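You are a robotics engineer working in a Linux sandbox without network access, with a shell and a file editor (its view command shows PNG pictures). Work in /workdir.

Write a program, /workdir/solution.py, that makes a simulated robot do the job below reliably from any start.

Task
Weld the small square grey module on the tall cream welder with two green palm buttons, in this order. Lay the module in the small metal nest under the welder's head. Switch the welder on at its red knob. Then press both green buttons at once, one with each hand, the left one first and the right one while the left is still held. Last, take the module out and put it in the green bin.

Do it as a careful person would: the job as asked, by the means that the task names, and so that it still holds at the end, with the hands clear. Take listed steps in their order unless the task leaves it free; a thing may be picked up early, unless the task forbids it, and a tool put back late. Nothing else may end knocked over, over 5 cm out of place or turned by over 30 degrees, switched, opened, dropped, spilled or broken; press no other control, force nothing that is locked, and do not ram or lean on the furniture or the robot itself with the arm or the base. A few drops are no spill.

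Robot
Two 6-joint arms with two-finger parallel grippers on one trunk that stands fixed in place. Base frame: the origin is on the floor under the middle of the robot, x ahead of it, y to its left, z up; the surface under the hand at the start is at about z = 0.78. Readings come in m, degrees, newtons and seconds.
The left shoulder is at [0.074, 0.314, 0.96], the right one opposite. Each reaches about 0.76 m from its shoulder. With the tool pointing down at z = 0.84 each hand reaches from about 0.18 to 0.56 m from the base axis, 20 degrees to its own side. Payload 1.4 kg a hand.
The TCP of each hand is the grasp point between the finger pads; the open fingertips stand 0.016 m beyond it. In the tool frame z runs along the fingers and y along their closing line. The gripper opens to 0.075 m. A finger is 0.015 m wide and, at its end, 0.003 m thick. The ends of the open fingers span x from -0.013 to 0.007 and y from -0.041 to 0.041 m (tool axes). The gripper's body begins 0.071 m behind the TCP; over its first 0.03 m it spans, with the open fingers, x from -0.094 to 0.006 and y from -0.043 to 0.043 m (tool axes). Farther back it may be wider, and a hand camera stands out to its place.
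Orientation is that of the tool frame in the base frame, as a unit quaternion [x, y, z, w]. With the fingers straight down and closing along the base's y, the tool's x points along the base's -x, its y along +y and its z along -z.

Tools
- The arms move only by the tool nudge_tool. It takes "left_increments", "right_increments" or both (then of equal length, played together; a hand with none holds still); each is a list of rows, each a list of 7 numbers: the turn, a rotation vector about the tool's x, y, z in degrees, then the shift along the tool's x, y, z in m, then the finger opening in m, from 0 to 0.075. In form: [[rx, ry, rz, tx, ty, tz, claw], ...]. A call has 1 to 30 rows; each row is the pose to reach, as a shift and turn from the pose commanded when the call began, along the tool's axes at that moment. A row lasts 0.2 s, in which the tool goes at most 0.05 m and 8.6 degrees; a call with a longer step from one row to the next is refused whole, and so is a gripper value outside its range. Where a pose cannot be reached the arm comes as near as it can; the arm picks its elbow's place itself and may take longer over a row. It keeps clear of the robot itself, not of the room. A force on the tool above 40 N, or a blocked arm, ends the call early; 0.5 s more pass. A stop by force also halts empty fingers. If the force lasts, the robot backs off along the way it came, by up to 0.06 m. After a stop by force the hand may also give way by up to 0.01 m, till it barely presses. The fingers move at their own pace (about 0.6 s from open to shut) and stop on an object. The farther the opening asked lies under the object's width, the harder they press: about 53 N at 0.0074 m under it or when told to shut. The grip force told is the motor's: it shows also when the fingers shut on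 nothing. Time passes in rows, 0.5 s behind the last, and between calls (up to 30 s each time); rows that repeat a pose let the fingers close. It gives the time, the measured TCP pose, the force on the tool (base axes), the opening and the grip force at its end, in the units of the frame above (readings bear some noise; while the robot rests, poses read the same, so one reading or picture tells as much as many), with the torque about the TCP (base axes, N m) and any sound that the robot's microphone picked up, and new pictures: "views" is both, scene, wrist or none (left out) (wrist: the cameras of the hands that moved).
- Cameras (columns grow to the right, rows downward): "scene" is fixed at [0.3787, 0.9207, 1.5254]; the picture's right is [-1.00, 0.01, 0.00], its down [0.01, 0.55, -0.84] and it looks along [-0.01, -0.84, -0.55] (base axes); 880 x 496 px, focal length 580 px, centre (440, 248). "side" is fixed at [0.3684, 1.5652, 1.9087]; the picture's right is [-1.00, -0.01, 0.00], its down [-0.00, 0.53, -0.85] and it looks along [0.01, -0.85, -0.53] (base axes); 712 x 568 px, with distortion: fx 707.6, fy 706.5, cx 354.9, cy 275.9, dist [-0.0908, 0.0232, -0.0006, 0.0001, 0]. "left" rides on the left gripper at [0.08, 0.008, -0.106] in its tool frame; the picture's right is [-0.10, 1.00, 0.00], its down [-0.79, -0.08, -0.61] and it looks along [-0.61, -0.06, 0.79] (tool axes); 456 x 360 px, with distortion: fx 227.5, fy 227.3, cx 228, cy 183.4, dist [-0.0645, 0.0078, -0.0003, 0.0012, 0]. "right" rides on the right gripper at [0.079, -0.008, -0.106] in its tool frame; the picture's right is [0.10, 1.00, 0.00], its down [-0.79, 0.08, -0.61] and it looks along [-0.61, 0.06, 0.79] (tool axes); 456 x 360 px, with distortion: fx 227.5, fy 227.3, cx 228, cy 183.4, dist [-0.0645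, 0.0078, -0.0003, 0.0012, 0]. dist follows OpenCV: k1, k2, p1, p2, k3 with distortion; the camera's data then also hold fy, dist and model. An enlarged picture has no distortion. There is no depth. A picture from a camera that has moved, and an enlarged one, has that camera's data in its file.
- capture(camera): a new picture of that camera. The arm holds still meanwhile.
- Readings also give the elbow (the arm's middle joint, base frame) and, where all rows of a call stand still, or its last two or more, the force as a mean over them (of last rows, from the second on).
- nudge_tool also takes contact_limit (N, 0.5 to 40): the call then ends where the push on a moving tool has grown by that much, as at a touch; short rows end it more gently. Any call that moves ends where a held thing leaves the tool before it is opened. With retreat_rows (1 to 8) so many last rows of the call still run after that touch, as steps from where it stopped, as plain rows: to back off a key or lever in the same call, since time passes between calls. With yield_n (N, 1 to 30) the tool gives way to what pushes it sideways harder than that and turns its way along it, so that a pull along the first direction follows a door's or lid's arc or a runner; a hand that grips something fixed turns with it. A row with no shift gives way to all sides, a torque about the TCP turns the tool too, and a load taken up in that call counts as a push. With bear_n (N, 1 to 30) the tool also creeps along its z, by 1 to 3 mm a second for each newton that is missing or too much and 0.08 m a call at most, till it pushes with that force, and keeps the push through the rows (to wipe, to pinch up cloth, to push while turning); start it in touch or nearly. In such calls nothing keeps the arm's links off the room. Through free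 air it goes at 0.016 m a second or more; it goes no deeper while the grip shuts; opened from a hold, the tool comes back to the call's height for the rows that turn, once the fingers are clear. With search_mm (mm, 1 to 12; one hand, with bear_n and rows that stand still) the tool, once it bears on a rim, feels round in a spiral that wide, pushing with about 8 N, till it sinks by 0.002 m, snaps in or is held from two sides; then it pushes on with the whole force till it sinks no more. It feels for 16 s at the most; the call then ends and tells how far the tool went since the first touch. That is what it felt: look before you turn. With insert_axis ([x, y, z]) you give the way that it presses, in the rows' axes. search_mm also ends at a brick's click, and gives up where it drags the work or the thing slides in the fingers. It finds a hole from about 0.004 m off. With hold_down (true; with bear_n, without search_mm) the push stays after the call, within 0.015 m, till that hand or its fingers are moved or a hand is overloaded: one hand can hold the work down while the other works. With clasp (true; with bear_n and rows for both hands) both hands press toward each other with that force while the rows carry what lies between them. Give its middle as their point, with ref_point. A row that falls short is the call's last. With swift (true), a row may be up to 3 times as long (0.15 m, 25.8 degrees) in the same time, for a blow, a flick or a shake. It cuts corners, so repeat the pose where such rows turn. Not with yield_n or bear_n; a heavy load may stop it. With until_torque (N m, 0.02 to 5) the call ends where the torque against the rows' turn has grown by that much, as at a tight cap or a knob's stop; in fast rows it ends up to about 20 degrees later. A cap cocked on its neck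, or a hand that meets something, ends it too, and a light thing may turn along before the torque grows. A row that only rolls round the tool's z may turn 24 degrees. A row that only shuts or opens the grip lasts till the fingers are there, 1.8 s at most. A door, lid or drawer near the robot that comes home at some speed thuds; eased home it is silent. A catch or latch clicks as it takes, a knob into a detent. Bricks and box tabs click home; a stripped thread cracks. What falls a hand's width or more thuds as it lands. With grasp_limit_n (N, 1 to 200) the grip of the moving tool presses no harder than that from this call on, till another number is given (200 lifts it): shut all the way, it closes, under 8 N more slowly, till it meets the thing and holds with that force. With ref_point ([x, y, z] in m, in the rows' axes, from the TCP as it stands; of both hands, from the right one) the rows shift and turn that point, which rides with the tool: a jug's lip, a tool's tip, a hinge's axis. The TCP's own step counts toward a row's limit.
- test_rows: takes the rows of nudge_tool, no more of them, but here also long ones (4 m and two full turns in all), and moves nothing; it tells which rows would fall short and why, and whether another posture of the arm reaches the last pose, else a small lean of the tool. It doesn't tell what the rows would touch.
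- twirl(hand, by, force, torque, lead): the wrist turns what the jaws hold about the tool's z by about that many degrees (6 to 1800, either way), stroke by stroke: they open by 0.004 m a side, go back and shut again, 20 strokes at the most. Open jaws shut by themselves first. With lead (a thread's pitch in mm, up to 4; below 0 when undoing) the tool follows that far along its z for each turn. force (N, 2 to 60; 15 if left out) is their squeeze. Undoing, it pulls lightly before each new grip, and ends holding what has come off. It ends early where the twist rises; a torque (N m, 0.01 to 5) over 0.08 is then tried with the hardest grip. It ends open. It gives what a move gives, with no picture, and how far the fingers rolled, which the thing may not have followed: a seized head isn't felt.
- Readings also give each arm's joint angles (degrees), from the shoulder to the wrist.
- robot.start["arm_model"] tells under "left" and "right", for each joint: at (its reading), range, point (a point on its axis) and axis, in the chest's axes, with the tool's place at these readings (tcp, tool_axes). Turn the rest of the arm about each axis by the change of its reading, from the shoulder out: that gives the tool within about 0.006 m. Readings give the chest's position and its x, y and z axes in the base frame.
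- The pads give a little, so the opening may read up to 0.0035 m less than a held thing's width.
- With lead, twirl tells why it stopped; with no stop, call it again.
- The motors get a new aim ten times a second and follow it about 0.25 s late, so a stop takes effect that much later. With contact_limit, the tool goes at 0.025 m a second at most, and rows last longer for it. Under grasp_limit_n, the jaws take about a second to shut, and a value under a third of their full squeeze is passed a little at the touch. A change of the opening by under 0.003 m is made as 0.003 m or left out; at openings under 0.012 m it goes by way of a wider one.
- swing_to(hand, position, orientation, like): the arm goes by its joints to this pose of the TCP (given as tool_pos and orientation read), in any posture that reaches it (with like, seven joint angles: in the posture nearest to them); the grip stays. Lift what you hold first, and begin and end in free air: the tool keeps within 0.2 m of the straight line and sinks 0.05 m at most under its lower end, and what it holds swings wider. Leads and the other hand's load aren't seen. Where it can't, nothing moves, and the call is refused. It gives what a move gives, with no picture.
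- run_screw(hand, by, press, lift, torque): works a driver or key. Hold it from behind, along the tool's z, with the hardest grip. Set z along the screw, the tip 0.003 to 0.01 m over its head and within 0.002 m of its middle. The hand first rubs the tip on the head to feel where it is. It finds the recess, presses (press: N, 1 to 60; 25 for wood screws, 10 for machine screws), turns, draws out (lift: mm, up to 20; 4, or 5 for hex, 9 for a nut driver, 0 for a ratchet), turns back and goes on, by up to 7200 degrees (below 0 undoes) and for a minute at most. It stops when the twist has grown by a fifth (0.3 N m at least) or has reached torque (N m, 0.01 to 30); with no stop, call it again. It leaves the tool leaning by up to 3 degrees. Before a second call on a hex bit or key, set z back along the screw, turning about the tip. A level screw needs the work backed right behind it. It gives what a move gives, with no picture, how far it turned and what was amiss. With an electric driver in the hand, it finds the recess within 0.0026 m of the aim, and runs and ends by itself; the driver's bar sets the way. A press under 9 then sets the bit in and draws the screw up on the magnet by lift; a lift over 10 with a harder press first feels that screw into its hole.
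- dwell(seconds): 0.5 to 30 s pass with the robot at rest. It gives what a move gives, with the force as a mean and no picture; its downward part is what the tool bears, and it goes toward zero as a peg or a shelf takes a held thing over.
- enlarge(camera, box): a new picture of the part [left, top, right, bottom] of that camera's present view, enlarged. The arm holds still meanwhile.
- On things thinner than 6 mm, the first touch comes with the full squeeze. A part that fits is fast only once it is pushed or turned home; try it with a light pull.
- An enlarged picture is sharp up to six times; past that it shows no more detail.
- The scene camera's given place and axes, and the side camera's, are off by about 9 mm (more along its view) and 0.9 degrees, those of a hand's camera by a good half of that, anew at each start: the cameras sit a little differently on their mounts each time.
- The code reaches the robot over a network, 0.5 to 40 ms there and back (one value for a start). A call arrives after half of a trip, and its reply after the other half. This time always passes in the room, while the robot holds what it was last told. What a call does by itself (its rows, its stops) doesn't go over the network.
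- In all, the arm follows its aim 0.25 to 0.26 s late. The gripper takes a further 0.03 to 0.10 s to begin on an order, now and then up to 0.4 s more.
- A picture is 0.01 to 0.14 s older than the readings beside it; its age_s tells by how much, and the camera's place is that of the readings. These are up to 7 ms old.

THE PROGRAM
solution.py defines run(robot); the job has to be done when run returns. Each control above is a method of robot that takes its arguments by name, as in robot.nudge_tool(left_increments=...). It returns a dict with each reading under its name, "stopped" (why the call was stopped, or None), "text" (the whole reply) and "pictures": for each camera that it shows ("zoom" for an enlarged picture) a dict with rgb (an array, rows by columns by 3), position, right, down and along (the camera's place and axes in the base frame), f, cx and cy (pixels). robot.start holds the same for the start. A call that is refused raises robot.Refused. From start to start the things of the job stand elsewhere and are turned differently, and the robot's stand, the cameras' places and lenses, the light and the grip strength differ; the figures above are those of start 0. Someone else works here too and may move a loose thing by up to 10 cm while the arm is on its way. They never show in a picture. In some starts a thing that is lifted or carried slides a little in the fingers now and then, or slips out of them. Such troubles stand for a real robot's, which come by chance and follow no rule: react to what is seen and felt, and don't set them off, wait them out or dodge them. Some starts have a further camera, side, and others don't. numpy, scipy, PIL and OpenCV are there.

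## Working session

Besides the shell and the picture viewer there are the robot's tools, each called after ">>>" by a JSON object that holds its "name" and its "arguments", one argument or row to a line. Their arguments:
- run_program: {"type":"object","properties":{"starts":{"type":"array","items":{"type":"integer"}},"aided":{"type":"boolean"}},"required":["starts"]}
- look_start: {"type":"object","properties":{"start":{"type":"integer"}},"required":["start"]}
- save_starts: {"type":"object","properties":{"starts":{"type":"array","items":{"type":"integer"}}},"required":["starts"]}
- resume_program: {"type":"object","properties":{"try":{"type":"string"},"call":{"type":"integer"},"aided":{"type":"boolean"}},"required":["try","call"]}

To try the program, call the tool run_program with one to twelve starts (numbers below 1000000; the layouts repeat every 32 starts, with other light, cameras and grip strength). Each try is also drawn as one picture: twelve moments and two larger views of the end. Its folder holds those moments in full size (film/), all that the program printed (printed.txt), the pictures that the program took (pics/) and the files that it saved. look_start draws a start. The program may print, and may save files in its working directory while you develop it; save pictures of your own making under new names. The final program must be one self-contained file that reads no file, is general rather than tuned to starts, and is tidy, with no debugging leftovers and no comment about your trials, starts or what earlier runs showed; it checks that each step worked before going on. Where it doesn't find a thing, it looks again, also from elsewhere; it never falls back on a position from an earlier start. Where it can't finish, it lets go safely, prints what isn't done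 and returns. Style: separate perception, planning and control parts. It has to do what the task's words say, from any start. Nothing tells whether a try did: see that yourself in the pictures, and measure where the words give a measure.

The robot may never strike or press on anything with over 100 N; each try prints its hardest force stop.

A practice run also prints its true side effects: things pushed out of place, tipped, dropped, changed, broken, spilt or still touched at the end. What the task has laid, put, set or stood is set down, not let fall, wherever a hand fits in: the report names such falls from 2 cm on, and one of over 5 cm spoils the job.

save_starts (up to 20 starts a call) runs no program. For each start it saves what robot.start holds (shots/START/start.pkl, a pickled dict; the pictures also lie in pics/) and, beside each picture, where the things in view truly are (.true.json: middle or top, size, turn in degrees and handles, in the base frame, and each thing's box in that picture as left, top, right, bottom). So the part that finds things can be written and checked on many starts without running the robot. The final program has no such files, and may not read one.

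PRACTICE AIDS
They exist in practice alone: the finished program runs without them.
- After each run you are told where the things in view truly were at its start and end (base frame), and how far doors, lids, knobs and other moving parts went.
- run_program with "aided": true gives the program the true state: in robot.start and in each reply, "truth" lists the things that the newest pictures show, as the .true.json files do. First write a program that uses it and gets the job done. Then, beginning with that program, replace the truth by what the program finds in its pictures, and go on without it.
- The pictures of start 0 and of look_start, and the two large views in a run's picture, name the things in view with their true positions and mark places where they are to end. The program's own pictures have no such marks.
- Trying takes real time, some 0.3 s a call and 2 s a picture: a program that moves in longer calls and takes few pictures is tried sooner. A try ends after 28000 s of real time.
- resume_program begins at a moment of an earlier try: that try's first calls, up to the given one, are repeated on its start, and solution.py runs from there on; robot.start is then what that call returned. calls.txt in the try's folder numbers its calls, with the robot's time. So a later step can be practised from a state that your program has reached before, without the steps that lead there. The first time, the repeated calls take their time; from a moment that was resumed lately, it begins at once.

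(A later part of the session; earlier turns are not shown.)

```bash
cd /workdir && cat src/h_look.py
```

```text
# ---------------------------------------------------------------- control: going to look

NEAR, FAR = 0.11, 0.22
LOOKOUTS = ((-0.07, 0.2), (-0.17, 0.03), (-0.07, 0.42), (-0.02, -0.36), (-0.13, -0.15))


def go(scene, hand, goal):
    """Take a hand to goal by a free way."""
    corners = scene.route(hand, goal)
    if corners is None:
        raise Trouble(f"the {hand.side} hand has no free way")
    hand.move(corners)


def rest(scene, hands):
    """Draw hands back from the work."""
    for hand in hands:
        goal = tool_frame([0.3, 0.4 * hand.outward, TABLE_Z + 0.22], 0, 15)
        if gap_between(hand.pose, goal)[0] > 0.04:
            go(scene, hand, goal)


def make_room(scene, hand):
    rest(scene, [other for other in scene.hands.values() if other is not hand])


def visit(scene, hand, poses):
    """Go in turn to each of the poses that the hand has a free way to."""
    for pose in poses:
        make_room(scene, hand)
        corners = scene.route(hand, pose)
        if corners is not None:
            hand.move(corners)
            yield pose


def calibrate_camera(scene, hand):
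    """Find how the camera sits on the hand from where it sees the fingers against the table."""
    places = ((0.3, 0), (0.36, 25), (0.22, -10))
    poses = [scene.welder @ tool_frame([-0.22, hand.outward * y, 0.13], hand.outward * yaw, 10) for y, yaw in places]
    for _ in visit(scene, hand, poses):
        sight = hand.look(apply(hand.pose, box((-0.03, 0.015), (-0.06, 0.06), (0.0, 0.016))))
        fit = fit_near(finger_parts(hand.width), Sight(sight.views, sight.camera), hand.pose,
                       np.repeat([0.006, 0.008], 3), pivot=hand.mount, search=5)
        if fit.support > GOOD_FIT:
            hand.mount = inverse(fit.pose) @ sight.camera
            return
    print(f"The {hand.side} fingers weren't made out; going by the camera's given place.")


def fit_welder(scene, hand, sight, search):
    """The welder's fit or None. The calibration is trusted unless the fit is much better without it."""
    if scene.module is not None and hand.grip is None:
        sight = sight.without([module_solid(scene.stance)], scene.module, 0.006)
    parts = welder_parts(scene.knob, from_low=scene.local(sight.camera)[2, 3] < 0.08)
    doubt, pivot = hand.calibration.doubt(hand.pose), scene.local(hand.pose)
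    fit = fit_near(parts, sight, scene.welder, doubt, pivot, search)
    if fit.support < 0.62:
        loose = fit_near(parts, sight, scene.welder, 3 * doubt, pivot, max(search, 6))
        if loose.count >= 55 and loose.support > max(0.65, fit.support + 0.15):
            return loose
    return fit if fit.support > GOOD_FIT and fit.merit() > 12 else None


def register(scene, hand, sight, search=2.5):
    """Correct a hand's calibration, and the sight, by where the welder shows; tells whether it did show."""
    fit = fit_welder(scene, hand, sight, search)
    if fit is not None:
        hand.calibration.add(hand.read, scene.welder @ inverse(fit.pose) @ hand.pose)
        sight.camera = hand.pose @ hand.mount
    return fit is not None


def face_welder(scene, hand):
    """Bring a hand before the welder and tie its readings to it; the first hand also settles where the welder is."""
    places = ((-0.2, 0.1, 0.2, -20, 38), (-0.23, 0.0, 0.17, 0, 42), (-0.24, 0.2, 0.22, -35, 35))
    poses = [scene.welder @ tool_frame([x, hand.outward * y, z], hand.outward * yaw, tilt)
             for x, y, z, yaw, tilt in places]
    for _ in visit(scene, hand, poses):
        sight = hand.look()
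        fit = fit_welder(scene, hand, sight, 12)
        if fit is None:
            continue
        if not any(other.calibration.samples for other in scene.hands.values()):
            turn = yaw_of(fit.pose) if abs(yaw_of(fit.pose)) > 10 else 0.0
            scene.welder = upright([*fit.pose[:2, 3], TABLE_Z + NEST_HEIGHT], turn)
        hand.calibration.add(hand.read, scene.welder @ inverse(fit.pose) @ hand.pose)
        register(scene, hand, hand.look(apply(scene.welder, box((-0.07, 0.04), (-0.135, 0.135), (-0.01, 0.01)))))
        return True
    return False


def find_welder(robot, hands):
    """The scene round the welder, with both hands tied to it."""
    for hand in hands.values():
        hand.move([shifted(hand.pose, [-0.03, 0, 0.08])])
    pictures = robot.start["pictures"]
    fixed = [name for name in pictures if name not in hands]
    for attempt in range(3):
        sights = [Sight([View(pictures[name])], View(pictures[name]).pose) for name in fixed]
        sights += [hand.look() for hand in hands.values() if attempt]
        doubts = [1.5] * len(fixed) + [6.0] * len(hands)
        for welder in spot_welder(sights, doubts)[max(0, attempt - 1):][:1]:
            scene = Scene(hands, welder)
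            for hand in hands.values():
                hand.calibration = Calibration()
            for hand in hands.values():
                calibrate_camera(scene, hand)
                if not face_welder(scene, hand):
                    break
            else:
                return scene
            rest(scene, hands.values())
        pictures = {name: robot.capture(camera=name)["pictures"][name] for name in fixed}
    raise Trouble("the welder wasn't found")


def fit_module(scene, sight, guesses, turns, search=0.0):
    """The module's pose near one of the guesses, trying it turned by each of turns; None if it doesn't show there.

    Once it has fallen it may lie on any side, and its stance is noted too.
    """
    sight = sight.without(scene.solids(), np.eye(4), -0.002)
    starts = [[guess @ upright((0, 0, 0), turn) for turn in turns] for guess in guesses]
    for fit_stances in (fit_face_up, fit_overturned)[:1 + scene.ever_fallen]:
        fits = [pair for poses in starts for pair in fit_stances(sight, poses, search)]
        for fit, stance in sorted(fits, key=lambda pair: -pair[0].merit()):
            if scene.could_lie(fit.pose, stance):
                scene.stance = stance
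                return fit.pose
    return None


def survey(scene, hand):
    """Look at the table from where the hand is, and note what shows of its edge, bin, module and clutter.

    Returns the places where the bin may be, if it is still unknown and didn't show well enough.
    """
    sight = hand.look()
    register(scene, hand, sight)
    table = sight.without([box(*sides) for sides in welder_boxes()], scene.welder, 0.004)
    glimpses = spot_bin(table, scene.welder) if scene.bin is None else []
    for place in glimpses:
        if scene.bin is None:
            scene.bin = fit_bin(table, upright(place, 0), np.arange(0, 180, 7.5))
    if scene.module is None:
        spots = [upright(place, 0) for height in (0, BASE_HEIGHT, NEST_HEIGHT)
                 for place in spot_module(sight, scene.welder, height, scene.ever_fallen)]
        guesses = [scene.laid(spot) for spot in spots if gap_between(spot, scene.laid(spot))[0] < 0.006]
        found = fit_module(scene, sight, guesses, range(0, 180, 30))
        scene.module = None if found is None else scene.laid(found)
    if scene.bin is not None:
        table = table.without([slab(*BIN_HALF, 0.01, (0, BIN_TOP))], scene.bin, 0.012)
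    if scene.module is not None:
        table = table.without([module_solid(scene.stance)], scene.module, 0.012)
    scene.note_table(*map_table(table, scene.welder))
    return glimpses if scene.bin is None else []


def survey_at(scene, place, attempt):
    """Survey a place with the nearer hand, from another side at each attempt."""
    hand = scene.nearer_hand(place)
    for _ in visit(scene, hand, scene.viewpoints(hand, place, FAR)[attempt:attempt + 1]):
        return survey(scene, hand)
    return []


def search(scene, first=()):
    """Look round till the module, the bin and the table's edge are known, beginning at the places first."""
    places = [*first, *(apply(scene.welder, [x, y, -NEST_HEIGHT]) for x, y in LOOKOUTS)]
    for attempt, place in itertools.product(range(3), places):
        for glimpse in survey_at(scene, place, attempt)[:1]:
            survey_at(scene, glimpse, attempt)
        missing = [name for name in ("module", "bin", "edge") if getattr(scene, name) is None]
        if not missing:
            return
    raise Trouble(f"the {' and the '.join(missing)} couldn't be found")


def measure_module(scene, hand):
    """Note exactly where the module lies, as seen from where the hand is; tells whether it showed."""
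    sight = hand.look(apply(scene.module, box((-0.045, 0.045), (-0.045, 0.045), module_box(scene.stance)[2])))
    tied = register(scene, hand, sight)
    found = fit_module(scene, sight, [scene.module], (0, 90), search=3)
    if found is None:
        return False
    scene.module = scene.laid(found)
    if not (tied and scene.on_welder(found)):
        hand.calibration.add(hand.read, shifted(hand.pose, scene.module[:3, 3] - found[:3, 3]))
    return True


def find_bin_again(scene, hand):
    """Note where the bin stands now, as seen from where the hand is or else from farther back."""
    for back in (0, 0.05, 0.05):
        if back:
            go(scene, hand, shifted(hand.pose, [-back, 0, back]))
        found = fit_bin(hand.look(), scene.bin, np.arange(-15, 16, 7.5) if not back else np.arange(0, 180, 7.5))
        if found is not None:
            scene.bin = found
            return
    raise Trouble("the bin isn't where it was")


def inspect_bin(scene):
    """Improve on where the bin is taken to be, by a look with the nearer hand."""
    hand = scene.nearer_hand(scene.bin[:3, 3])
    for _ in visit(scene, hand, scene.viewpoints(hand, scene.bin[:3, 3], FAR)[:1]):
        found = fit_bin(hand.look(), scene.bin, np.arange(-15, 16, 7.5))
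        scene.bin = scene.bin if found is None else found


def search_anew(scene):
    """Forget where the loose things are and find them again, beginning where they were."""
    places = [pose[:3, 3] for pose in (scene.module, scene.bin) if pose is not None]
    scene.module = scene.bin = None
    search(scene, places)


def inspect_module(scene, hand=None):
    """Check from close by that the module is where it should be, and search for it if it isn't."""
    for _ in range(2):
        hand = hand or scene.nearer_hand(scene.module[:3, 3])
        for _ in visit(scene, hand, scene.viewpoints(hand, scene.module[:3, 3], NEAR)[:2]):
            if measure_module(scene, hand):
                return
        search_anew(scene)
        hand = None
```

```bash
cd /workdir && cat src/f_plan.py
```

```text
# ---------------------------------------------------------------- planning: room, routes and grips

ARM_RADIUS = 0.05
AMPLE_ROOM, LEAST_ROOM = 0.02, 0.003
RELEASE_OPENING = 0.064
TIP_GAP, NEST_TIP_GAP, EDGE_TIP_GAP = 0.005, 0.0075, 0.032
NEST_TILT, NEST_SETBACKS = 66.5, (0.017, 0.022, 0.027)
FREE_TILTS = (25.0, 31.0, 36.0, 40.0, 44.0, 49.0, 52.0)
EDGE_TILTS = (-20.0, -5.0, 10.0, 25.0, 40.0, 52.0, NEST_TILT)
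RELEASE_COSTS = {0: 0.0, 30: 0.2, 45: 0.5, 62: 0.8, ON_EDGE: 4.0, FACE_DOWN: 10.0}
STAGE_X, PORCH_X = -0.133, -0.115
BIN_DOUBT, BIN_LEAN = 0.15, -30
FAR_ACROSS = 40.0
REGRASP_COST, REPLAN_COST, FAILURE_COST, LEAN_COST = 0.3, 0.3, 0.4, 1.0
KNOB_OPENING, KNOB_HOVER = 0.04, 0.06
BUTTON_HOVER = 0.03


def skin(solids, spacing=0.01):
    """Points that cover the surfaces of convex solids."""
    points = []
    for corners in solids:
        for triangle in corners[ConvexHull(corners).simplices]:
            count = int(np.ptp(triangle, axis=0).max() / (0.6 * spacing)) + 1
            mixes = [(a, b, count - a - b) for a in range(count + 1) for b in range(count + 1 - a)]
            points.append(np.array(mixes) @ triangle / count)
    points = np.vstack(points)
    return np.vstack([*solids, points[np.unique(np.rint(points / spacing), axis=0, return_index=True)[1]]])


@functools.cache
def hand_skin(width):
    return skin([*gripper_solids(width), *camera_solids()])


def box_distance(points, pose, boxes, resting):
    """How far points are from boxes at pose. Resting points may come down onto a box as near as they like."""
    local = apply(inverse(pose), points).astype(np.float32)
    nearest = np.full(points.shape[:-1], np.inf, np.float32)
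    for low, high in np.sort(np.float32(boxes), axis=2).transpose(0, 2, 1):
        gaps = np.maximum(np.maximum(low - local, local - high), 0)
        squares = np.einsum("...i,...i->...", gaps, gaps)
        nearest = np.minimum(nearest, np.where(resting & (local[..., 2] > high[2] - 0.001), np.inf, squares))
    return np.sqrt(nearest)


class Scene:
    """What is known about the workplace."""

    def __init__(self, hands, welder):
        self.hands, self.welder = hands, welder
        self.module = self.bin = self.edge = None
        self.knob, self.stance = 0.0, FACE_UP
        self.fallen = self.ever_fallen = False
        self.failures = Counter()
        self.clutter = np.zeros(grid(*TABLE_PATCH, 0, CELL).shape[:2], bool)

    def local(self, pose):
        return inverse(self.welder) @ pose

    def nearer_hand(self, place):
        """The hand on this place's side of the welder; the left one looks after what is in front of it."""
        return self.hands["left" if apply(inverse(self.welder), place)[1] > -0.12 else "right"]

    def note_table(self, edge, seen, odd):
        if self.edge is None:
            self.edge = edge
        cells = grid(*TABLE_PATCH, 0, CELL)
        self.clutter = np.where(seen, odd, self.clutter) & (cells[..., 0] > self.table_box()[0][0] + 0.02)
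        if self.bin is not None:
            self.clutter &= np.any(np.abs(apply(inverse(self.local(self.bin)), cells)[..., :2]) > BIN_HALF, axis=-1)

    def table_box(self):
        front = TABLE_PATCH[0][0] if self.edge is None else self.edge
        return (front, 1.0), (-2.0, 2.0), (-0.2, -NEST_HEIGHT)

    def clutter_distance(self, points):
        """Clutter is only judged by colour, so it is shunned but never rules a move out."""
        local = apply(inverse(self.welder), points)
        cells = (local[..., :2] - [TABLE_PATCH[0][0], TABLE_PATCH[1][0]]) / CELL
        flat = cv2.distanceTransform((~self.clutter).astype(np.uint8), cv2.DIST_L2, 3) * CELL
        beside = map_coordinates(flat, np.moveaxis(cells, -1, 0), order=0, mode="nearest")
        return np.maximum(np.hypot(beside, np.maximum(local[..., 2] + NEST_HEIGHT - CLUTTER_TOP, 0)), LEAST_ROOM)

    def room(self, hand, poses, width, grip=None, working=False):
        """For each pose of a hand its distance from all else, and the slack of its joints.

        grip is that of a carried module. A working hand may have its fingertips at a surface or round the module.
        """
        poses = np.asarray(poses)
        slack, balls = hand.arm.posture([hand.calibration.read(pose) for pose in poses])
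        distance, reached = np.zeros(len(poses)), slack > -1
        shape = hand_skin(round(width, 3))
        if grip is not None:
            shape = np.vstack([shape, apply(inverse(grip), skin([module_solid(self.stance)]))])
        placed = shape @ poses[:, :3, :3].transpose(0, 2, 1) + poses[:, None, :3, 3]
        points = np.concatenate([placed, balls], axis=1)[reached]
        resting = np.r_[shape[:, 2] > -0.025, np.zeros(balls.shape[1], bool)] & working
        radii = np.r_[np.zeros(len(shape)), np.full(balls.shape[1], ARM_RADIUS)]
        things = [*self.things(), (self.welder, [self.table_box()])]
        things += [(other.pose, HAND_BOXES) for other in self.hands.values() if other is not hand and not working]
        if not working and grip is None:
            things.append((self.module, [module_box(self.stance)]))
        gaps = [box_distance(points, pose, boxes, resting) for pose, boxes in things if pose is not None]
        distance[reached] = (np.minimum(np.min(gaps, axis=0), self.clutter_distance(points)) - radii).min(axis=1)
        return distance, slack

    def cost(self, hand, ways, width, grip=None, working=True):
        """Rates ways, each a few poses that a hand passes: 0 with room and reach to spare, inf if impossible."""
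        distance, slack = (values.reshape(len(ways), -1).min(axis=1)
                           for values in self.room(hand, np.concatenate(ways), width, grip, working))
        cost = 4 * np.maximum(1 - distance / AMPLE_ROOM, 0) ** 2 + np.maximum(1 - slack / AMPLE_SLACK, 0) ** 2
        return np.where((distance >= LEAST_ROOM) & (slack >= 0), cost, np.inf)

    def from_bin(self, points):
        """How far points are from the ground that the bin stands on, seen from above."""
        if self.bin is None:
            return np.full(len(points), np.inf)
        return np.linalg.norm(np.maximum(np.abs(apply(inverse(self.bin), points)[:, :2]) - BIN_HALF, 0), axis=1)

    def exposure(self, hand, corners):
        """How far a hand goes low beside the bin, which may have been moved, or carries the module over the welder."""
        points = np.array(in_steps([hand.pose, *corners], 0.01, 90))[:, :3, 3]
        exposed = (self.from_bin(points) < BIN_DOUBT) & (points[:, 2] < TABLE_Z + BIN_TOP + 0.05)
        if hand.grip is not None:
            local = apply(inverse(self.welder), points)
            exposed |= (local[:, 0] > PORCH_X) & (np.abs(local[:, 1]) < BASE_BOX[1][1] + MODULE_HALF)
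        return np.linalg.norm(np.diff(points[:, :2], axis=0), axis=1) @ exposed[1:]

    def route(self, hand, goal):
        """Corners of a free way to goal, as little exposed, as low and as direct as there is room for.

        The way should keep as much room as there is at its ends, gain some if there is hardly any, and not take
        the joints to their limits.
        """
        ends = [self.local(hand.pose), self.local(goal)]
        width = hand.opening if hand.grip is None else 2 * MODULE_HALF
        at_ends, end_slack = self.room(hand, [hand.pose, goal], width, hand.grip)
        fronts = (np.inf, STAGE_X - 0.01) if hand.grip is not None else (np.inf, -0.16, -0.26)
        routes = [[goal]]
        for rise, front in itertools.product((0, 0.02, 0.05, 0.09, 0.15), fronts):
            height = max(end[2, 3] for end in ends) + rise
            over = [frame([min(end[0, 3], front), end[1, 3], height], end[:3, :3]) for end in ends]
            routes.append([self.welder @ over[0], self.welder @ over[1], goal])
        best = (-np.inf, None)
        for corners in sorted(routes, key=lambda corners: self.exposure(hand, corners) // 0.03):
            poses = np.array(in_steps([hand.pose, *corners], 0.015, 6.0))
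            distance, slack = self.room(hand, poses, width, hand.grip)
            from_ends = np.linalg.norm(poses[:, None, :3, 3] - [hand.pose[:3, 3], goal[:3, 3]], axis=-1)
            wanted = np.clip((at_ends + 0.2 * from_ends).min(axis=1), 0, np.clip(at_ends.min(), 0.01, AMPLE_ROOM))
            spare = min((distance - wanted).min(), 0.05 * (slack.min() - min(*end_slack, 0))) + 0.002
            if slack.min() > -1 and spare >= 0:
                return corners
            if slack.min() > -1 and spare > best[0] and np.all(distance[wanted > 0.004] > 0):
                best = (spare, corners)
        return best[1]

    def heading(self, hand, place):
        """The yaw in which a hand's arm points at a place."""
        way = place - hand.arm.points[0]
        return np.degrees(np.arctan2(way[1], way[0]))

    def things(self):
        """The welder and, once it has been found, the bin, each as its pose and the boxes that it takes up."""
        return [(self.welder, welder_boxes())] + ([] if self.bin is None else [(self.bin, bin_boxes())])

    def solids(self):
        """The welder and the bin as convex solids in the base frame."""
        return [apply(pose, box(*sides)) for pose, boxes in self.things() for sides in boxes]

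    def viewpoints(self, hand, place, distance):
        """Different poses from which a hand's camera has a place in the clear ahead of the fingertips, best first."""
        yaw = 0.5 * self.heading(hand, place)
        choices = list(itertools.product((1.0, 1.4, 2.0), (5, 18, 30, 42), (0, -20, 20, -40, 40)))
        poses = [tool_frame(place, yaw + turn, tilt) @ frame((0, 0, -distance * far)) for far, tilt, turn in choices]
        costs = np.abs(np.subtract(choices, (1, 28, 0))) @ [0.6, 0.01, 0.005]
        costs += self.cost(hand, [[pose] for pose in poses], hand.opening, working=False)
        marks = place + box((-MODULE_HALF, 0, MODULE_HALF), (-MODULE_HALF, MODULE_HALF), (0.005, MODULE_TOP))
        planes = [planes_of(solid) for solid in self.solids()]
        costs += [3 * hidden_by((pose @ hand.mount)[:3, 3], marks, planes).mean() for pose in poses]
        chosen = []
        for index in np.argsort(costs):
            if np.isfinite(costs[index]) and all(gap_between(poses[index], other)[0] > 0.07 for other in chosen):
                chosen.append(poses[index])
        return chosen

    def approach(self, spot, grip):
        """The poses by which a hand comes down to the module at spot, the last one being the grip."""
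        pose = spot @ grip
        if self.on_welder(spot):
            lifted = shifted(pose, [0, 0, 0.016])
            back = max(self.local(spot)[0, 3] - PORCH_X, 0.05)
            return [shifted(lifted, apply(upright((0, 0, 0), yaw_of(spot)), [-back, 0, 0])), lifted, pose]
        height = BIN_TOP + 0.03 if self.in_bin(spot) else 0.036
        return [shifted(pose, [0, 0, height * part]) for part in (1, 0)]

    def laid(self, pose):
        """The module's pose if it rests on whatever is under this pose; near a step, on the nearer of its levels."""
        x, y, z = self.local(pose)[:3, 3]
        levels = [max((zs[1] for xs, ys, zs in (BASE_BOX, NEST_BOX)
                       if xs[0] - margin < x < xs[1] + margin and abs(y) < ys[1] + margin), default=-NEST_HEIGHT)
                  for margin in (-0.008, 0.008)]
        flat = upright(apply(self.welder, [x, y, min(levels, key=lambda level: abs(level - z))]), yaw_of(pose))
        return shifted(flat, [0, 0, BIN_FLOOR_Z * self.in_bin(flat)])

    def lowered(self, pose):
        """The module's pose if it comes straight down from this one, without turning, till it touches."""
        return shifted(pose, [0, 0, self.laid(pose)[2, 3] - apply(pose, module_solid(self.stance))[:, 2].min()])

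    def could_lie(self, pose, stance):
        """Whether the module can rest at pose: held up by something, and not within the welder or a wall of the bin."""
        core = apply(self.laid(pose), skin([0.6 * module_solid(stance) + [0, 0, 0.008]], 0.005))
        free = all(box_distance(core, place, boxes, False).min() > 0 for place, boxes in self.things())
        on_table = self.local(pose)[0, 3] > self.table_box()[0][0]
        return free and on_table and gap_between(pose, self.laid(pose))[0] < 0.012

    def on_welder(self, spot):
        return apply(self.local(spot), module_solid(self.stance))[:, 2].min() + NEST_HEIGHT > BASE_HEIGHT / 2

    def in_bin(self, spot):
        if self.bin is None:
            return False
        inside = (inverse(self.bin) @ spot)[:3, 3]
        return bool(np.all(np.abs(inside[:2]) < BIN_FLOOR) and inside[2] < BIN_TOP / 2)

    def in_nest(self, spot, tolerance):
        local = self.local(spot)
        square = self.stance == FACE_UP and abs(wrap(yaw_of(local), 90)) < 6
        return bool(square and np.all(np.abs(local[:3, 3]) < (tolerance, tolerance, 0.01)))


def grip_at(tilt, setback, gap):
    """The tool's pose in the module's frame, with the fingertips just clear of what the module lies on."""
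    lean = np.radians(tilt)
    return tool_frame([-setback, 0, 0.016 * np.cos(lean) + 0.006 * np.sin(lean) + gap], 0, tilt)


NEST_GRIPS = [grip_at(NEST_TILT, setback, NEST_TIP_GAP) for setback in NEST_SETBACKS]
FREE_GRIPS = [grip_at(tilt, 0.008 * np.sin(np.radians(tilt)), TIP_GAP) for tilt in FREE_TILTS]
FAR_GRIPS = [grip_at(tilt, 0.024, TIP_GAP) for tilt in (44.0, 52.0)]
EDGE_GRIPS = [grip_at(tilt, 0.008 * np.sin(np.radians(tilt)), EDGE_TIP_GAP) for tilt in EDGE_TILTS]


def quarter_turns(spot, within=80):
    """The module's frame as seen from each of its sides, if that way is within so many degrees of straight ahead."""
    turns = [spot @ upright((0, 0, 0), 90 * quarter) for quarter in range(4)]
    return [turn for turn in turns if abs(yaw_of(turn)) <= within]


def bin_spots(scene):
    """Places for the module on the bin's floor: level or, for the hand to reach farther, on its rear edge."""
    places = itertools.product(np.arange(-0.045, 0.046, 0.009), (0, -0.012, 0.012, -0.024, 0.024), (BIN_FLOOR_Z,))
    yaws = wrap(yaw_of(scene.bin) + np.arange(0, 180, 15), 180)
    level = [upright(apply(scene.bin, place), yaw) for place in places for yaw in yaws if abs(yaw) < 50]
    return level + [spot @ tipped(BIN_LEAN) for spot in level[::2]]


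def stage_spots(scene, yaws=(0, -15, 15)):
    """Places on the table in front of the welder where the module can be set down to change grip or hand."""
    return [scene.welder @ upright((STAGE_X, y, -NEST_HEIGHT), yaw)
            for y in np.arange(-0.24, 0.25, 0.04) for yaw in yaws]


def crowding_costs(scene, spots):
    """The module is better set down well away from the bin."""
    return 4 * np.maximum(1 - scene.from_bin(np.array(spots)[:, :3, 3]) / BIN_DOUBT, 0) ** 2


def leaning_costs(spots):
    return LEAN_COST * (np.array(spots)[:, 2, 2] < 0.99)


@dataclass
class Transfer:
    """One pick and place of the module; source and target are its frames as the hand sees them."""
    hand: object
    grip: np.ndarray
    source: np.ndarray
    target: np.ndarray
    cost: float
    end_stance: int

    def kind(self):
        return self.hand.side, round(tilt_of(self.grip))


def taking_costs(scene, hand, grip, spots):
    """Of two hands that can both take the module, the one that needn't reach across is preferred."""
    headings = np.abs([scene.heading(hand, spot[:3, 3]) for spot in spots])
    across = 0.002 * headings + 0.04 * np.maximum(headings - FAR_ACROSS, 0)
    return across + scene.cost(hand, [scene.approach(spot, grip) for spot in spots], WIDE_OPEN)


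def putting_costs(scene, hand, grip, spots):
    return scene.cost(hand, [scene.approach(spot, grip) for spot in spots], RELEASE_OPENING, grip)


def carrying_costs(spot, others):
    return np.array([REGRASP_COST + 2 * gap_between(spot, other)[0] for other in others])


def best_transfer(scene, hand, grip, targets, costs):
    """The cheapest transfer with this hand and grip, given what it costs to end at each of the targets."""
    sources = quarter_turns(scene.module)
    taking = taking_costs(scene, hand, grip, sources)
    costs = costs + carrying_costs(scene.module, targets) + grip_cost(grip)
    cost = taking.min() + costs.min()
    return Transfer(hand, grip, sources[np.argmin(taking)], targets[np.argmin(costs)], cost, scene.stance)


def cheapest(scene, transfers):
    """The best of the transfers, counting against each how often its like has just failed; None if none can be made."""
    return min((transfer for transfer in transfers if np.isfinite(transfer.cost)), default=None,
               key=lambda transfer: transfer.cost + FAILURE_COST * scene.failures[transfer.kind()])


def tilt_of(pose):
    return np.degrees(np.arccos(-pose[2, 2]))


def grip_cost(grip):
    """Upright grips are preferred, as they keep the camera off the table, and those near the module's middle."""
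    return 0.7 * (1 + grip[2, 2]) + 200 * max(-grip[0, 3] - NEST_SETBACKS[0], 0)


def plan_transfer(scene, targets, grips):
    """The next transfer that takes the module to one of the targets, straight or by way of the table."""
    stages, transfers = stage_spots(scene), []
    onward = np.full(len(stages), np.inf)
    for hand, grip in itertools.product(scene.hands.values(), grips):
        putting = putting_costs(scene, hand, grip, targets) + leaning_costs(targets)
        if np.isfinite(putting.min()):
            transfers.append(best_transfer(scene, hand, grip, targets, putting))
            rest = 1.5 * carrying_costs(targets[np.argmin(putting)], stages) + putting.min() + grip_cost(grip)
            onward = np.minimum(onward, taking_costs(scene, hand, grip, stages) + rest)
    onward += crowding_costs(scene, stages)
    first_grips = NEST_GRIPS if scene.on_welder(scene.module) else FREE_GRIPS + FAR_GRIPS
    for hand, grip in itertools.product(scene.hands.values(), first_grips):
        transfers.append(best_transfer(scene, hand, grip, stages, putting_costs(scene, hand, grip, stages) + onward))
    return cheapest(scene, transfers)


def plan_righting(scene):
    """The next transfer that brings an overturned module nearer to lying face up, by tipping the hand that holds it.

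    It is let go on the table, either flat, or on edge, or leaning so far that it sinks back onto its bottom.
    """
    flat = scene.on_welder(scene.module)
    if scene.stance == ON_EDGE:
        sources = [(scene.module, ON_EDGE), (scene.module @ upright((0, 0, 0), 180), -ON_EDGE)]
        grips = EDGE_GRIPS[-1:] if flat else EDGE_GRIPS[:-1]
    else:
        sources = [(source, -FACE_DOWN) for source in quarter_turns(scene.module)]
        grips = NEST_GRIPS[1:2] + ([] if flat else FREE_GRIPS[::2])
    spots, transfers = stage_spots(scene, range(-140, 141, 20)), []
    for hand, grip, (source, angle) in itertools.product(scene.hands.values(), grips, sources):
        taking = taking_costs(scene, hand, grip, [source])[0]
        for release, penalty in RELEASE_COSTS.items():
            change = tipped(np.copysign(release, angle)) @ inverse(tipped(angle))
            if np.isfinite(taking) and release <= scene.stance and tilt_of(change @ grip) < NEST_TILT + 1:
                targets = [spot @ change for spot in spots]
                costs = putting_costs(scene, hand, grip, targets) + carrying_costs(source, spots)
                costs += taking + penalty + crowding_costs(scene, spots)
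                stance = FACE_UP if release < TOPPLING_ANGLE else release
                transfers.append(Transfer(hand, grip, source, targets[np.argmin(costs)], costs.min(), stance))
    return cheapest(scene, transfers)


def plan_putting(scene, hand, spots, costs):
    """Those of the spots where a hand can set down the module that it holds, best first, adding to the given costs."""
    costs += leaning_costs(spots) + putting_costs(scene, hand, hand.grip, spots) + carrying_costs(hand.pose, spots)
    return [spots[index] for index in np.argsort(costs) if np.isfinite(costs[index])]


def plan_bin_spot(scene, hand, planned):
    """The planned spot in the bin, or another one if that is clearly better; None if there is none."""
    spots = [planned, *bin_spots(scene)]
    return next(iter(plan_putting(scene, hand, spots, REPLAN_COST * (np.arange(len(spots)) > 0))), None)


def plan_parking(scene, hand):
    spots = stage_spots(scene)
    return plan_putting(scene, hand, spots, crowding_costs(scene, spots))


def plan_turn(scene):
    """The hand that reaches the knob best, and its pose with the fingers round the knob's bar."""
    start, end = (scene.welder @ tool_frame(KNOB, 0, 90, roll) for roll in (0, KNOB_ON))
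    poses = [pose @ frame((0, 0, -back)) for pose in (start, end) for back in (0, KNOB_HOVER)]
    return max(scene.hands.values(), key=lambda hand: scene.room(hand, poses, KNOB_OPENING)[1].min()), start


def plan_press(scene, hand):
    """The pose in which a hand's shut fingertips touch the top of its button, or None."""
    top = apply(scene.welder, BUTTONS[hand.side])
    choices = list(itertools.product(range(20, 81, 6), (0, -12, 12, -24, 24)))
    poses = [tool_frame(top, scene.heading(hand, top) + turn, tilt) @ frame(-FINGERTIP) for tilt, turn in choices]
    costs = scene.cost(hand, [[shifted(pose, [0, 0, BUTTON_HOVER]), pose] for pose in poses], 0.0)
    costs += np.abs(choices) @ [0.006, 0.002]
    return poses[np.argmin(costs)] if np.isfinite(costs.min()) else None
```

```bash
cd /workdir && cat src/d_find.py src/c_fit.py
```

```text
# ---------------------------------------------------------------- perception: finding the things

WORKSPACE = ((0.4, 0.9), (-0.45, 0.45))
TABLE_PATCH = ((-0.26, 0.22), (-0.75, 0.62))
CELL = 0.002
BIN_REACH = 0.12
GOOD_FIT = 0.5


@dataclass
class Sight:
    """What a camera saw from one place: a picture and maybe an enlarged part of it."""
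    views: list
    camera: np.ndarray
    blockers: tuple = ()

    def in_camera(self, pose):
        return inverse(self.camera) @ pose

    def without(self, solids, pose, margin):
        """The same sight, leaving out whatever these solids at pose cover."""
        return Sight(self.views, self.camera, self.blockers + blockers_of(solids, self.in_camera(pose), margin))


def grid(xs, ys, z, pitch):
    x, y = np.meshgrid(np.arange(*xs, pitch), np.arange(*ys, pitch), indexing="ij")
    return np.stack([x, y, np.full_like(x, z)], -1)


def peaks(score, count, spacing):
    """The places of the highest local maxima."""
    tops = np.argwhere((score == maximum_filter(score, spacing)) & (score > 0))
    chosen = []
    for top in sorted(tops, key=lambda top: -score[tuple(top)]):
        if len(chosen) < count and all(np.abs(top - other).max() > spacing / 2 for other in chosen):
            chosen.append(top)
    return [tuple(top) for top in chosen]


def blockers_of(solids, to_camera, margin):
    """Solids as they hide things from a camera, grown by margin."""
    return tuple(planes_of(apply(to_camera, corners)) - [0, 0, 0, margin] for corners in solids)


def held_to(guess, sigmas, pivot=np.eye(4)):
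    """A prior that keeps a pose near guess, measuring the difference in the model's frame pivot."""
    back = inverse(guess @ pivot)
    return lambda pose: untwist(back @ pose @ pivot) / sigmas


def fit_near(parts, sight, guess, sigmas, pivot=np.eye(4), search=0.0, play=0.0):
    """Fit parts, believed at guess in the base frame, to a sight; search is the doubt in degrees of view.

    play widens the reach of each round, for a thing so near that the errors of the lens show.
    """
    start = sight.in_camera(guess)
    prior, blockers = held_to(start, sigmas, pivot), sight.blockers
    pose = slide_onto(parts, sight.views[0], start, blockers, search) if search else start
    rough = fit_outline(parts, sight.views[:1], pose, prior, blockers, np.add((6, 4, 2.5), play))
    fit = fit_outline(parts, sight.views, rough.pose, prior, blockers, np.add((2.5, 1.5, 1.2), play))
    return Fit(sight.camera @ fit.pose, fit.support, fit.count)


def spot_welder(sights, doubts):
    """Likely places of the nest, best first, from the two green buttons and the red knob."""
    nests = grid(*WORKSPACE, TABLE_Z + NEST_HEIGHT, 0.005)
    marks = [(BUTTONS["left"] - [0, 0, 0.007], GREEN), (BUTTONS["right"] - [0, 0, 0.007], GREEN),
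             (KNOB + [0.013, 0, 0], RED)]
    score = np.zeros(nests.shape[:2])
    for sight, doubt in zip(sights, doubts):
        view, to_camera = sight.views[0], inverse(sight.camera)
        radius = 0.017 * view.focal[0] / np.linalg.norm(nests.mean(axis=(0, 1)) - sight.camera[:3, 3])
        blobs = {colour: view.channel(colour, 0.4 * radius) - view.channel(colour, 1.6 * radius)
                 for colour in (GREEN, RED)}
        blobs = {colour: np.clip(contrast - 0.03, 0, 0.25) for colour, contrast in blobs.items()}
        pixels = [view.project(apply(to_camera, nests + place)) for place, _ in marks]
        reach = np.radians(doubt) * view.focal[0]
        shifts = np.linspace(-reach, reach, 2 * int(reach / (0.7 * radius) + 1) + 1)
        best = np.zeros_like(score)
        for shift in itertools.product(shifts, shifts):
            seen = sum(map_coordinates(blobs[colour], (spots + shift).T[::-1], order=0).T
                       for spots, (_, colour) in zip(pixels, marks))
            best = np.maximum(best, seen * (1 - 0.1 * np.dot(shift, shift) / reach ** 2))
        score += best ** 2
    return [upright(nests[top], 0) for top in peaks(cv2.GaussianBlur(score, (0, 0), 1.5), 3, 17)]


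class TopView:
    """A sight laid onto a level plane, on a grid in the welder's frame."""

    def __init__(self, sight, welder, height):
        self.view, self.welder = sight.views[0], welder
        self.cells = grid(*TABLE_PATCH, height - NEST_HEIGHT, CELL)
        points = apply(sight.in_camera(welder), self.cells)
        self.pixels = self.view.project(points)
        self.seen = self.view.holds(self.pixels)
        grown = [planes - [0, 0, 0, 0.002] for planes in sight.blockers]
        self.seen[self.seen] = ~hidden_by(np.zeros(3), points[self.seen], grown)
        self.worktop = self.seen & (np.abs(self.cells[..., 0] + 0.07) < 0.09)

    def shade(self, colour):
        """A colour mix in each cell, less what is usual on the table."""
        values = self.view.sample(colour, 0.8, self.pixels)
        usual = np.median(values[self.worktop] if self.worktop.sum() > 500 else self.view.channel(colour, 0.8))
        return np.where(self.seen, values - usual, 0).astype(np.float32)

    def place(self, cell, height):
        return apply(self.welder, [*self.cells[cell][:2], height - NEST_HEIGHT])


def circle(radius):
    angles = np.radians(np.arange(0, 360, 45))
    return radius * np.c_[np.cos(angles), np.sin(angles)]


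def around(shade, radius):
    """For each cell eight values on a circle round it, the lowest first."""
    steps = np.rint(circle(radius) / CELL).astype(int)
    return np.sort([np.roll(cv2.blur(shade, (3, 3)), step, (0, 1)) for step in steps], axis=0)


def spot_module(sight, welder, height, either_side):
    """Likely places of a module that lies at this height over the table.

    It shows as a white label with grey all round or, if it may lie on either side, as a patch of its size.
    """
    top = TopView(sight, welder, height + MODULE_TOP)
    bright, grey = top.shade(BRIGHT), top.shade(GREY)
    scores = [np.minimum(cv2.blur(bright, (7, 7)) - around(bright, 0.0195)[-2], 2 * around(grey, 0.0195)[1]) - 0.15]
    if either_side:
        patch = -bright if height else grey
        scores.append(cv2.blur(around(patch, 0.018)[0] - around(patch, 0.048)[4], (5, 5)) - 0.08)
    near = (np.abs(top.cells[..., 1]) < 0.6) & (top.cells[..., 0] < 0.15) & top.seen
    return [top.place(cell, height) for score in scores for cell in peaks(score * near, 3, 25)]


def on_top(sight, module, colour, radius):
    """A colour mix at eight points round the middle of the module's top, given the module's own frame."""
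    ring = np.c_[circle(radius), np.full(8, MODULE_TOP + 0.001)]
    return sight.views[0].sample(colour, 0.8, sight.views[0].project(apply(sight.in_camera(module), ring)))


def shows_label(sight, module):
    middle, rim = (on_top(sight, module, BRIGHT, radius) for radius in (0.006, 0.0195))
    return np.percentile(middle, 70) - np.median(rim) > 0.15


def display_lit(sight, welder):
    """Whether the red figures glow on the welder's front, which they do when it is on."""
    view = sight.views[0]
    patch = DISPLAY + box((0,), np.linspace(-0.02, 0.02, 21), np.linspace(-0.008, 0.008, 9))
    figures, casing = (view.sample(GLOW, 0.8, view.project(apply(sight.in_camera(welder), spots)))
                       for spots in (patch, patch - [0, 0, 0.028]))
    return np.percentile(figures, 85) - np.median(casing) > 0.45


def spot_bin(sight, welder):
    """Likely places of the bin: large patches of a deeper green than the table's."""
    top = TopView(sight, welder, 0.5 * BIN_TOP)
    score = cv2.GaussianBlur((top.shade(GREEN) > 0.12).astype(np.float32), (0, 0), 0.07 / CELL)
    return [top.place(cell, 0) for cell in peaks(score - 0.27, 2, 60)]


def fit_lying(parts, sight, guesses, search, play=0.0):
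    """The best fit of a thing that stands on a level surface, starting from each of the guesses."""
    sigmas = np.array([0.02, 0.02, 0.004, 0.02, 0.02, 0.3])
    return max((fit_near(parts, sight, guess, sigmas, search=search, play=play) for guess in guesses), key=Fit.merit)


def fit_face_up(sight, guesses, search):
    """The module's fits, none or one, with their stances."""
    fit = fit_lying(module_parts(FACE_UP), sight, guesses, search)
    return [(fit, FACE_UP)] if fit.support > 0.62 and fit.count >= 45 and shows_label(sight, fit.pose) else []


def fit_overturned(sight, guesses, search):
    """The module's fits as lying face down or standing on edge, with these stances."""
    def facing_camera(pose):
        return pose @ upright((0, 0, 0), 180 * ((inverse(pose) @ sight.camera)[0, 3] < 0))

    def convinces(fit, own_frame):
        return fit.support > 0.7 and fit.count >= 70 and np.median(on_top(sight, own_frame, GREEN, 0.0195)) < 0.2

    flat = fit_lying(module_parts(FACE_UP)[:2], sight, guesses, max(search, 4))
    fits = [(flat, FACE_DOWN)] if convinces(flat, flat.pose) and not shows_label(sight, flat.pose) else []
    standing = fit_lying(module_parts(ON_EDGE)[:2], sight, map(facing_camera, guesses), max(search, 4))
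    facing = facing_camera(standing.pose)
    if convinces(standing, facing @ tipped(ON_EDGE)):
        standing.pose = facing @ upright((0, 0, 0), 0 if shows_label(sight, facing @ tipped(ON_EDGE)) else 180)
        fits.append((standing, ON_EDGE))
    return fits


def fit_bin(sight, guess, turns):
    """The bin's pose near guess, trying it turned by each of turns; None if it doesn't show there.

    From close by its outline changes with its place, so the ground is then searched in smaller tiles.
    """
    tiles = int(np.ceil(BIN_REACH / (0.25 * gap_between(sight.camera, guess)[0])))
    middles = np.linspace(-BIN_REACH, BIN_REACH, 2 * tiles + 1)[1::2]
    starts = [sight.in_camera(guess @ upright((x, y, 0), turn))
              for x, y, turn in itertools.product(middles, middles, turns)]
    slid = sorted((slide_along(bin_parts(), sight.views[0], start, BIN_REACH / tiles, 0.005) for start in starts),
                  key=lambda result: -result[0])
    fit = fit_lying(bin_parts(), sight, [guess, *(sight.camera @ pose for _, pose in slid[:5])], search=3, play=4)
    found = upright([*fit.pose[:2, 3], TABLE_Z], yaw_of(fit.pose))
    as_expected = np.all(np.less(gap_between(found, guess), (0.025, 6)))
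    return found if fit.support > (0.62 if as_expected else 0.72) and fit.count >= 70 else None


def map_table(sight, welder):
    """The table's front edge as an x of the welder's frame, which cells were seen, and which of them aren't bare."""
    top = TopView(sight, welder, 0.5 * CLUTTER_TOP)
    tint = np.hypot(cv2.blur(top.shade(GREY), (3, 3)), cv2.blur(top.shade(DEEP_GREEN), (3, 3)))
    odd = (tint > 0.17) & top.seen
    bare = (top.seen & ~odd).sum(axis=1) > 0.5 * np.maximum(top.seen.sum(axis=1), 40)
    front = int(np.argmax(np.convolve(bare, np.ones(8), "valid") == 8))
    edge = top.cells[front, 0, 0] if front > 3 and odd[front - 3].sum() > 20 else None
    return edge, top.seen, cv2.morphologyEx(odd.astype(np.uint8), cv2.MORPH_OPEN, np.ones((3, 3))) > 0


# ---------------------------------------------------------------- perception: outlines in pictures

FAINT_EDGE, CLEAR_EDGE = 0.02, 0.12
EDGE_NOISE = 2.0


class View:
    """One picture and the model of its camera."""

    def __init__(self, picture):
        self.rgb = np.asarray(picture["rgb"])
        self.size = np.array(self.rgb.shape[1::-1])
        axes = np.array([picture["right"], picture["down"], picture["along"]], float).T
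        self.pose = frame(picture["position"], Rotation.from_matrix(axes).as_matrix())
        self.focal = np.array([picture["f"], picture.get("fy", picture["f"])], float)
        self.centre = np.array([picture["cx"], picture["cy"]], float) - 0.5
        self.dist = np.array(picture.get("dist", [0.0] * 5), float)
        self._maps = {}

    def project(self, points):
        """Pixels of points in the camera's frame; points far outside the view land outside the picture."""
        depth = np.maximum(points[..., 2], 1e-3)
        x, y = points[..., 0] / depth, points[..., 1] / depth
        k1, k2, p1, p2, k3 = self.dist
        r2 = np.minimum(x * x + y * y, 3.0)
        gain = 1 + r2 * (k1 + r2 * (k2 + r2 * k3))
        xc, yc = np.clip(x, -2, 2), np.clip(y, -2, 2)
        u = x * gain + 2 * p1 * xc * yc + p2 * (r2 + 2 * xc * xc)
        v = y * gain + p1 * (r2 + 2 * yc * yc) + 2 * p2 * xc * yc
        return np.stack([u, v], -1) * self.focal + self.centre

    def holds(self, pixels, margin=1.0):
        return np.all((pixels >= margin) & (pixels <= self.size - 1 - margin), axis=-1)

    def channel(self, weights, blur):
        """A weighted sum of the log colours, whose steps depend on neither brightness nor colour cast."""
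        key = (weights, blur)
        if key not in self._maps:
            smooth = cv2.GaussianBlur(self.rgb.astype(np.float32), (0, 0), blur)
            self._maps[key] = np.log(smooth + 14.0) @ np.float32(weights)
        return self._maps[key]

    def slopes(self, weights, blur):
        """The gradient of a channel, along the columns and along the rows."""
        key = (weights, blur, "slopes")
        if key not in self._maps:
            self._maps[key] = np.stack(np.gradient(self.channel(weights, blur))[::-1], -1)
        return self._maps[key]

    def sample(self, weights, blur, pixels):
        return map_coordinates(self.channel(weights, blur), [pixels[..., 1], pixels[..., 0]], order=1, mode="nearest")


@dataclass
class Outline:
    """Points on a model's visible contours, with what to expect there in one view."""
    view: View
    points: np.ndarray
    normals: np.ndarray
    parts: list
    owner: np.ndarray

    def profiles(self, pixels, offsets, blur):
        """How strongly the picture steps, the way each part's edge should, along each normal."""
        along = pixels[:, None] + offsets[None, :, None] * self.normals[:, None]
        half = 0.7 * blur * self.normals[:, None]
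        steps = np.zeros(along.shape[:2])
        for index, part in enumerate(self.parts):
            rows = self.owner == index
            if rows.any():
                inner = self.view.sample(part.colour, blur, (along - half)[rows])
                step = inner - self.view.sample(part.colour, blur, (along + half)[rows])
                steps[rows] = step if part.signed else np.abs(step)
        return steps


def hidden_by(eye, points, solids):
    """Which points cannot be seen from eye; each solid is given by the planes that bound it."""
    rays = points - eye
    hidden = np.zeros(len(points), bool)
    end = 1 - 0.0015 / np.linalg.norm(rays, axis=1)
    for planes in solids:
        slope, gap = rays @ planes[:, :3].T, -(planes[:, :3] @ eye + planes[:, 3])
        cut = gap / np.where(np.abs(slope) < 1e-12, 1e-12, slope)
        enter = np.where(slope < 0, cut, 0).max(axis=1)
        hidden |= enter < np.minimum(np.where(slope >= 0, cut, np.inf).min(axis=1), end)
    return hidden


def contour_of(corners, eye):
    """A closed line round a convex part as seen from eye, in short steps; None if the eye is too close for that."""
    rays = corners - eye
    for ahead in (normed(rays.mean(axis=0)), np.array([0, 0, -1.0])):
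        if (rays @ ahead).min() > 0.005:
            across = np.cross(ahead, np.eye(3)[np.argmin(np.abs(ahead))])
            flat = rays @ np.c_[across, np.cross(ahead, across)] / (rays @ ahead)[:, None]
            ring = corners[ConvexHull(flat, qhull_options="QJ").vertices]
            steps = np.linspace(ring, np.roll(ring, -1, axis=0), 12, endpoint=False, axis=1)
            return np.vstack([*steps, ring[0]])
    return None


def outline_of(parts, view, pose, blockers=(), spacing=3.0, margin=1.0):
    """The contours of parts at pose (model to camera). blockers are solids in the camera's frame."""
    eye = inverse(pose)[:3, 3]
    points, normals, owner = [np.zeros((0, 3))], [np.zeros((0, 2))], [np.zeros(0, int)]
    for index, part in enumerate(parts):
        line = None if part.colour is None else contour_of(part.corners, eye)
        if line is None:
            continue
        pixels = view.project(apply(pose, line))
        inside = view.holds(pixels, margin - 30)
        length = np.r_[0, np.cumsum(np.linalg.norm(np.diff(pixels, axis=0), axis=1) * (inside[1:] & inside[:-1]))]
        if length[-1] < spacing:
            continue
        count = int(np.clip(length[-1] / spacing, 8, part.most))
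        marks = np.interp((np.arange(count) + 0.5) * length[-1] / count, length, np.arange(len(line)))
        edge = np.minimum(marks.astype(int), len(line) - 2)
        way = np.diff(line, axis=0)[edge]
        spots = line[edge] + (marks - edge)[:, None] * way
        pixels = view.project(apply(pose, spots))
        tangent = view.project(apply(pose, spots + 0.1 * way)) - pixels
        outward = tangent[:, ::-1] * [1, -1] / (np.linalg.norm(tangent, axis=1, keepdims=True) + 1e-12)
        others = [other.planes for other in parts if other is not part and other.planes is not None]
        keep = view.holds(pixels, margin) & ~hidden_by(eye, spots, others)
        keep &= ~hidden_by(np.zeros(3), apply(pose, spots), blockers)
        if part.only is not None:
            keep &= part.only(spots)
        if part.facing:
            downward = view.project(apply(pose, spots - [0, 0, 0.01])) - pixels
            keep &= part.facing * np.sum(downward * outward, axis=1) > 0.15 * np.linalg.norm(downward, axis=1)
        points.append(spots[keep])
        normals.append(outward[keep])
        owner.append(np.full(keep.sum(), index))
    return Outline(view, np.vstack(points), np.vstack(normals), parts, np.concatenate(owner))


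def nearest_edges(outline, pose, reach, blur):
    """For each outline point the pixel of the best edge within reach, and a weight from 0 to 1."""
    pixels = outline.view.project(apply(pose, outline.points))
    pitch = max(0.25, reach / 12)
    offsets = np.arange(-reach, reach + pitch / 2, pitch)
    steps = outline.profiles(pixels, offsets, blur)
    peak = np.zeros_like(steps)
    peak[:, 1:-1] = steps[:, 1:-1] * ((steps[:, 1:-1] >= steps[:, :-2]) & (steps[:, 1:-1] >= steps[:, 2:]))
    best = np.clip(np.argmax(peak * np.exp(-0.7 * (offsets / reach) ** 2), axis=1), 1, len(offsets) - 2)
    rows = np.arange(len(best))
    before, here, after = (steps[rows, best + k] for k in (-1, 0, 1))
    fine = np.clip(0.5 * (before - after) / np.minimum(before - 2 * here + after, -1e-9), -0.5, 0.5)
    weight = np.clip((peak[rows, best] - FAINT_EDGE) / (CLEAR_EDGE - FAINT_EDGE), 0, 1)
    return pixels + (offsets[best] + fine * pitch)[:, None] * outline.normals, weight


def match(outline, placings, blur, toll=0.0):
    """How well the outline lies on edges, for each of several placings of its points in the camera's frame.

    toll is taken off for each point in the picture, so that a long outline doesn't win by its length.
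    """
    pixels = np.rint(outline.view.project(placings)).astype(int)
    inside = outline.view.holds(pixels)
    pixels[~inside] = 0
    score = np.zeros(len(placings))
    for index, part in enumerate(outline.parts):
        rows = outline.owner == index
        if rows.any():
            slopes = outline.view.slopes(part.colour, blur)[pixels[:, rows, 1], pixels[:, rows, 0]]
            step = -1.4 * blur * np.sum(slopes * outline.normals[rows], axis=-1)
            step = np.clip(step, -0.05, 0.25) if part.signed else 0.5 * np.minimum(np.abs(step), 0.25)
            score += np.sum((step - toll) * inside[:, rows], axis=1)
    return score


def slide_onto(parts, view, pose, blockers, angle):
    """Turn the camera by up to angle degrees, roll it and change its distance till the outline matches best."""
    outline = outline_of(parts, view, pose, blockers, spacing=5.0)
    if len(outline.points) < 10:
        return pose
    seen = apply(pose, outline.points)
    middle = seen.mean(axis=0)
    ahead = normed(middle)
    across = normed(np.cross([0, 1, 0], ahead))
    blur = float(np.round(max(1.5, view.focal[0] * np.radians(angle) / 20), 1))
    pitch = blur / view.focal[0]
    steps = np.arange(-np.radians(angle), np.radians(angle) + pitch / 2, pitch)
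    turns = np.array([a * across + b * np.cross(ahead, across) for a in steps for b in steps])
    matrices = Rotation.from_rotvec(turns).as_matrix()
    prior = 1 - 0.15 * np.sum(turns ** 2, axis=1) / np.radians(angle) ** 2
    best = (-np.inf, pose)
    for scale, roll in itertools.product((1.0, 0.93, 1.07), (0.0, -angle / 2.5, angle / 2.5)):
        change = frame((scale - 1) * middle, rot(ahead * np.radians(roll)))
        score = prior * match(outline, apply(change, seen) @ matrices.transpose(0, 2, 1), blur)
        if score.max() > best[0]:
            best = (score.max(), frame(rotation=matrices[np.argmax(score)]) @ change @ pose)
    return best[1]


def slide_along(parts, view, pose, reach, pitch):
    """Shift a thing by up to reach on the surface that it stands on; gives the best match and the pose with it."""
    outline = outline_of(parts, view, pose, spacing=5.0, margin=-120)
    steps = np.arange(-reach, reach + pitch / 2, pitch)
    shifts = box(steps, steps, (0,)) @ pose[:3, :3].T
    blur = float(np.round(max(1.0, 0.6 * pitch * view.focal[0] / np.linalg.norm(pose[:3, 3]))))
    score = match(outline, apply(pose, outline.points) + shifts[:, None], blur, toll=0.05)
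    return score.max(), shifted(pose, shifts[np.argmax(score)])


@dataclass
class Fit:
    """A fitted pose, the share of its outline's points that lie on edges, and the number of these points."""
    pose: np.ndarray
    support: float
    count: int

    def merit(self):
        return (self.support - 0.4) * self.count


def fit_outline(parts, views, pose, prior, blockers, reaches):
    """Move pose (model to camera) till the outline lies on the edges in views, all taken from one place.

    prior(pose) gives the deviations from what is known beforehand, in standard deviations.
    reaches are the search distances of the rounds, in quarters of a degree.
    """
    support, count = 0.0, 0
    for reach in reaches:
        matches = []
        for view in views:
            outline = outline_of(parts, view, pose, blockers)
            span = max(1.5, reach * view.focal[0] * np.radians(0.25))
            blur = 0.8 if span < 3 else 1.2 if span < 10 else 2.0
            matches.append((outline, *nearest_edges(outline, pose, span, blur), span))
        weight = np.concatenate([match[2] for match in matches])
        spans = np.concatenate([np.full(len(match[2]), match[3]) for match in matches])
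        if weight.sum() < 8:
            return Fit(pose, 0.0, 0)

        def misses(trial):
            gaps = [np.sum((outline.view.project(apply(trial, outline.points)) - edges) * outline.normals, axis=1)
                    for outline, edges, _, _ in matches]
            return np.r_[np.concatenate(gaps) / EDGE_NOISE, prior(trial)]

        for _ in range(4):
            miss = misses(pose)
            slope = np.array([misses(pose @ twist(1e-5 * unit)) - miss for unit in np.eye(6)]).T / 1e-5
            gaps = miss[:len(weight)] * EDGE_NOISE
            trust = np.r_[weight / (1 + (3 * gaps / spans) ** 2), np.ones(len(miss) - len(weight))]
            pose = pose @ twist(-np.linalg.solve(slope.T @ (slope * trust[:, None]), slope.T @ (trust * miss)))
        count = len(weight)
        support = np.mean((weight > 0.15) & (np.abs(gaps) < np.maximum(0.9, 0.4 * spans)))
    return Fit(pose, float(support), count)
```

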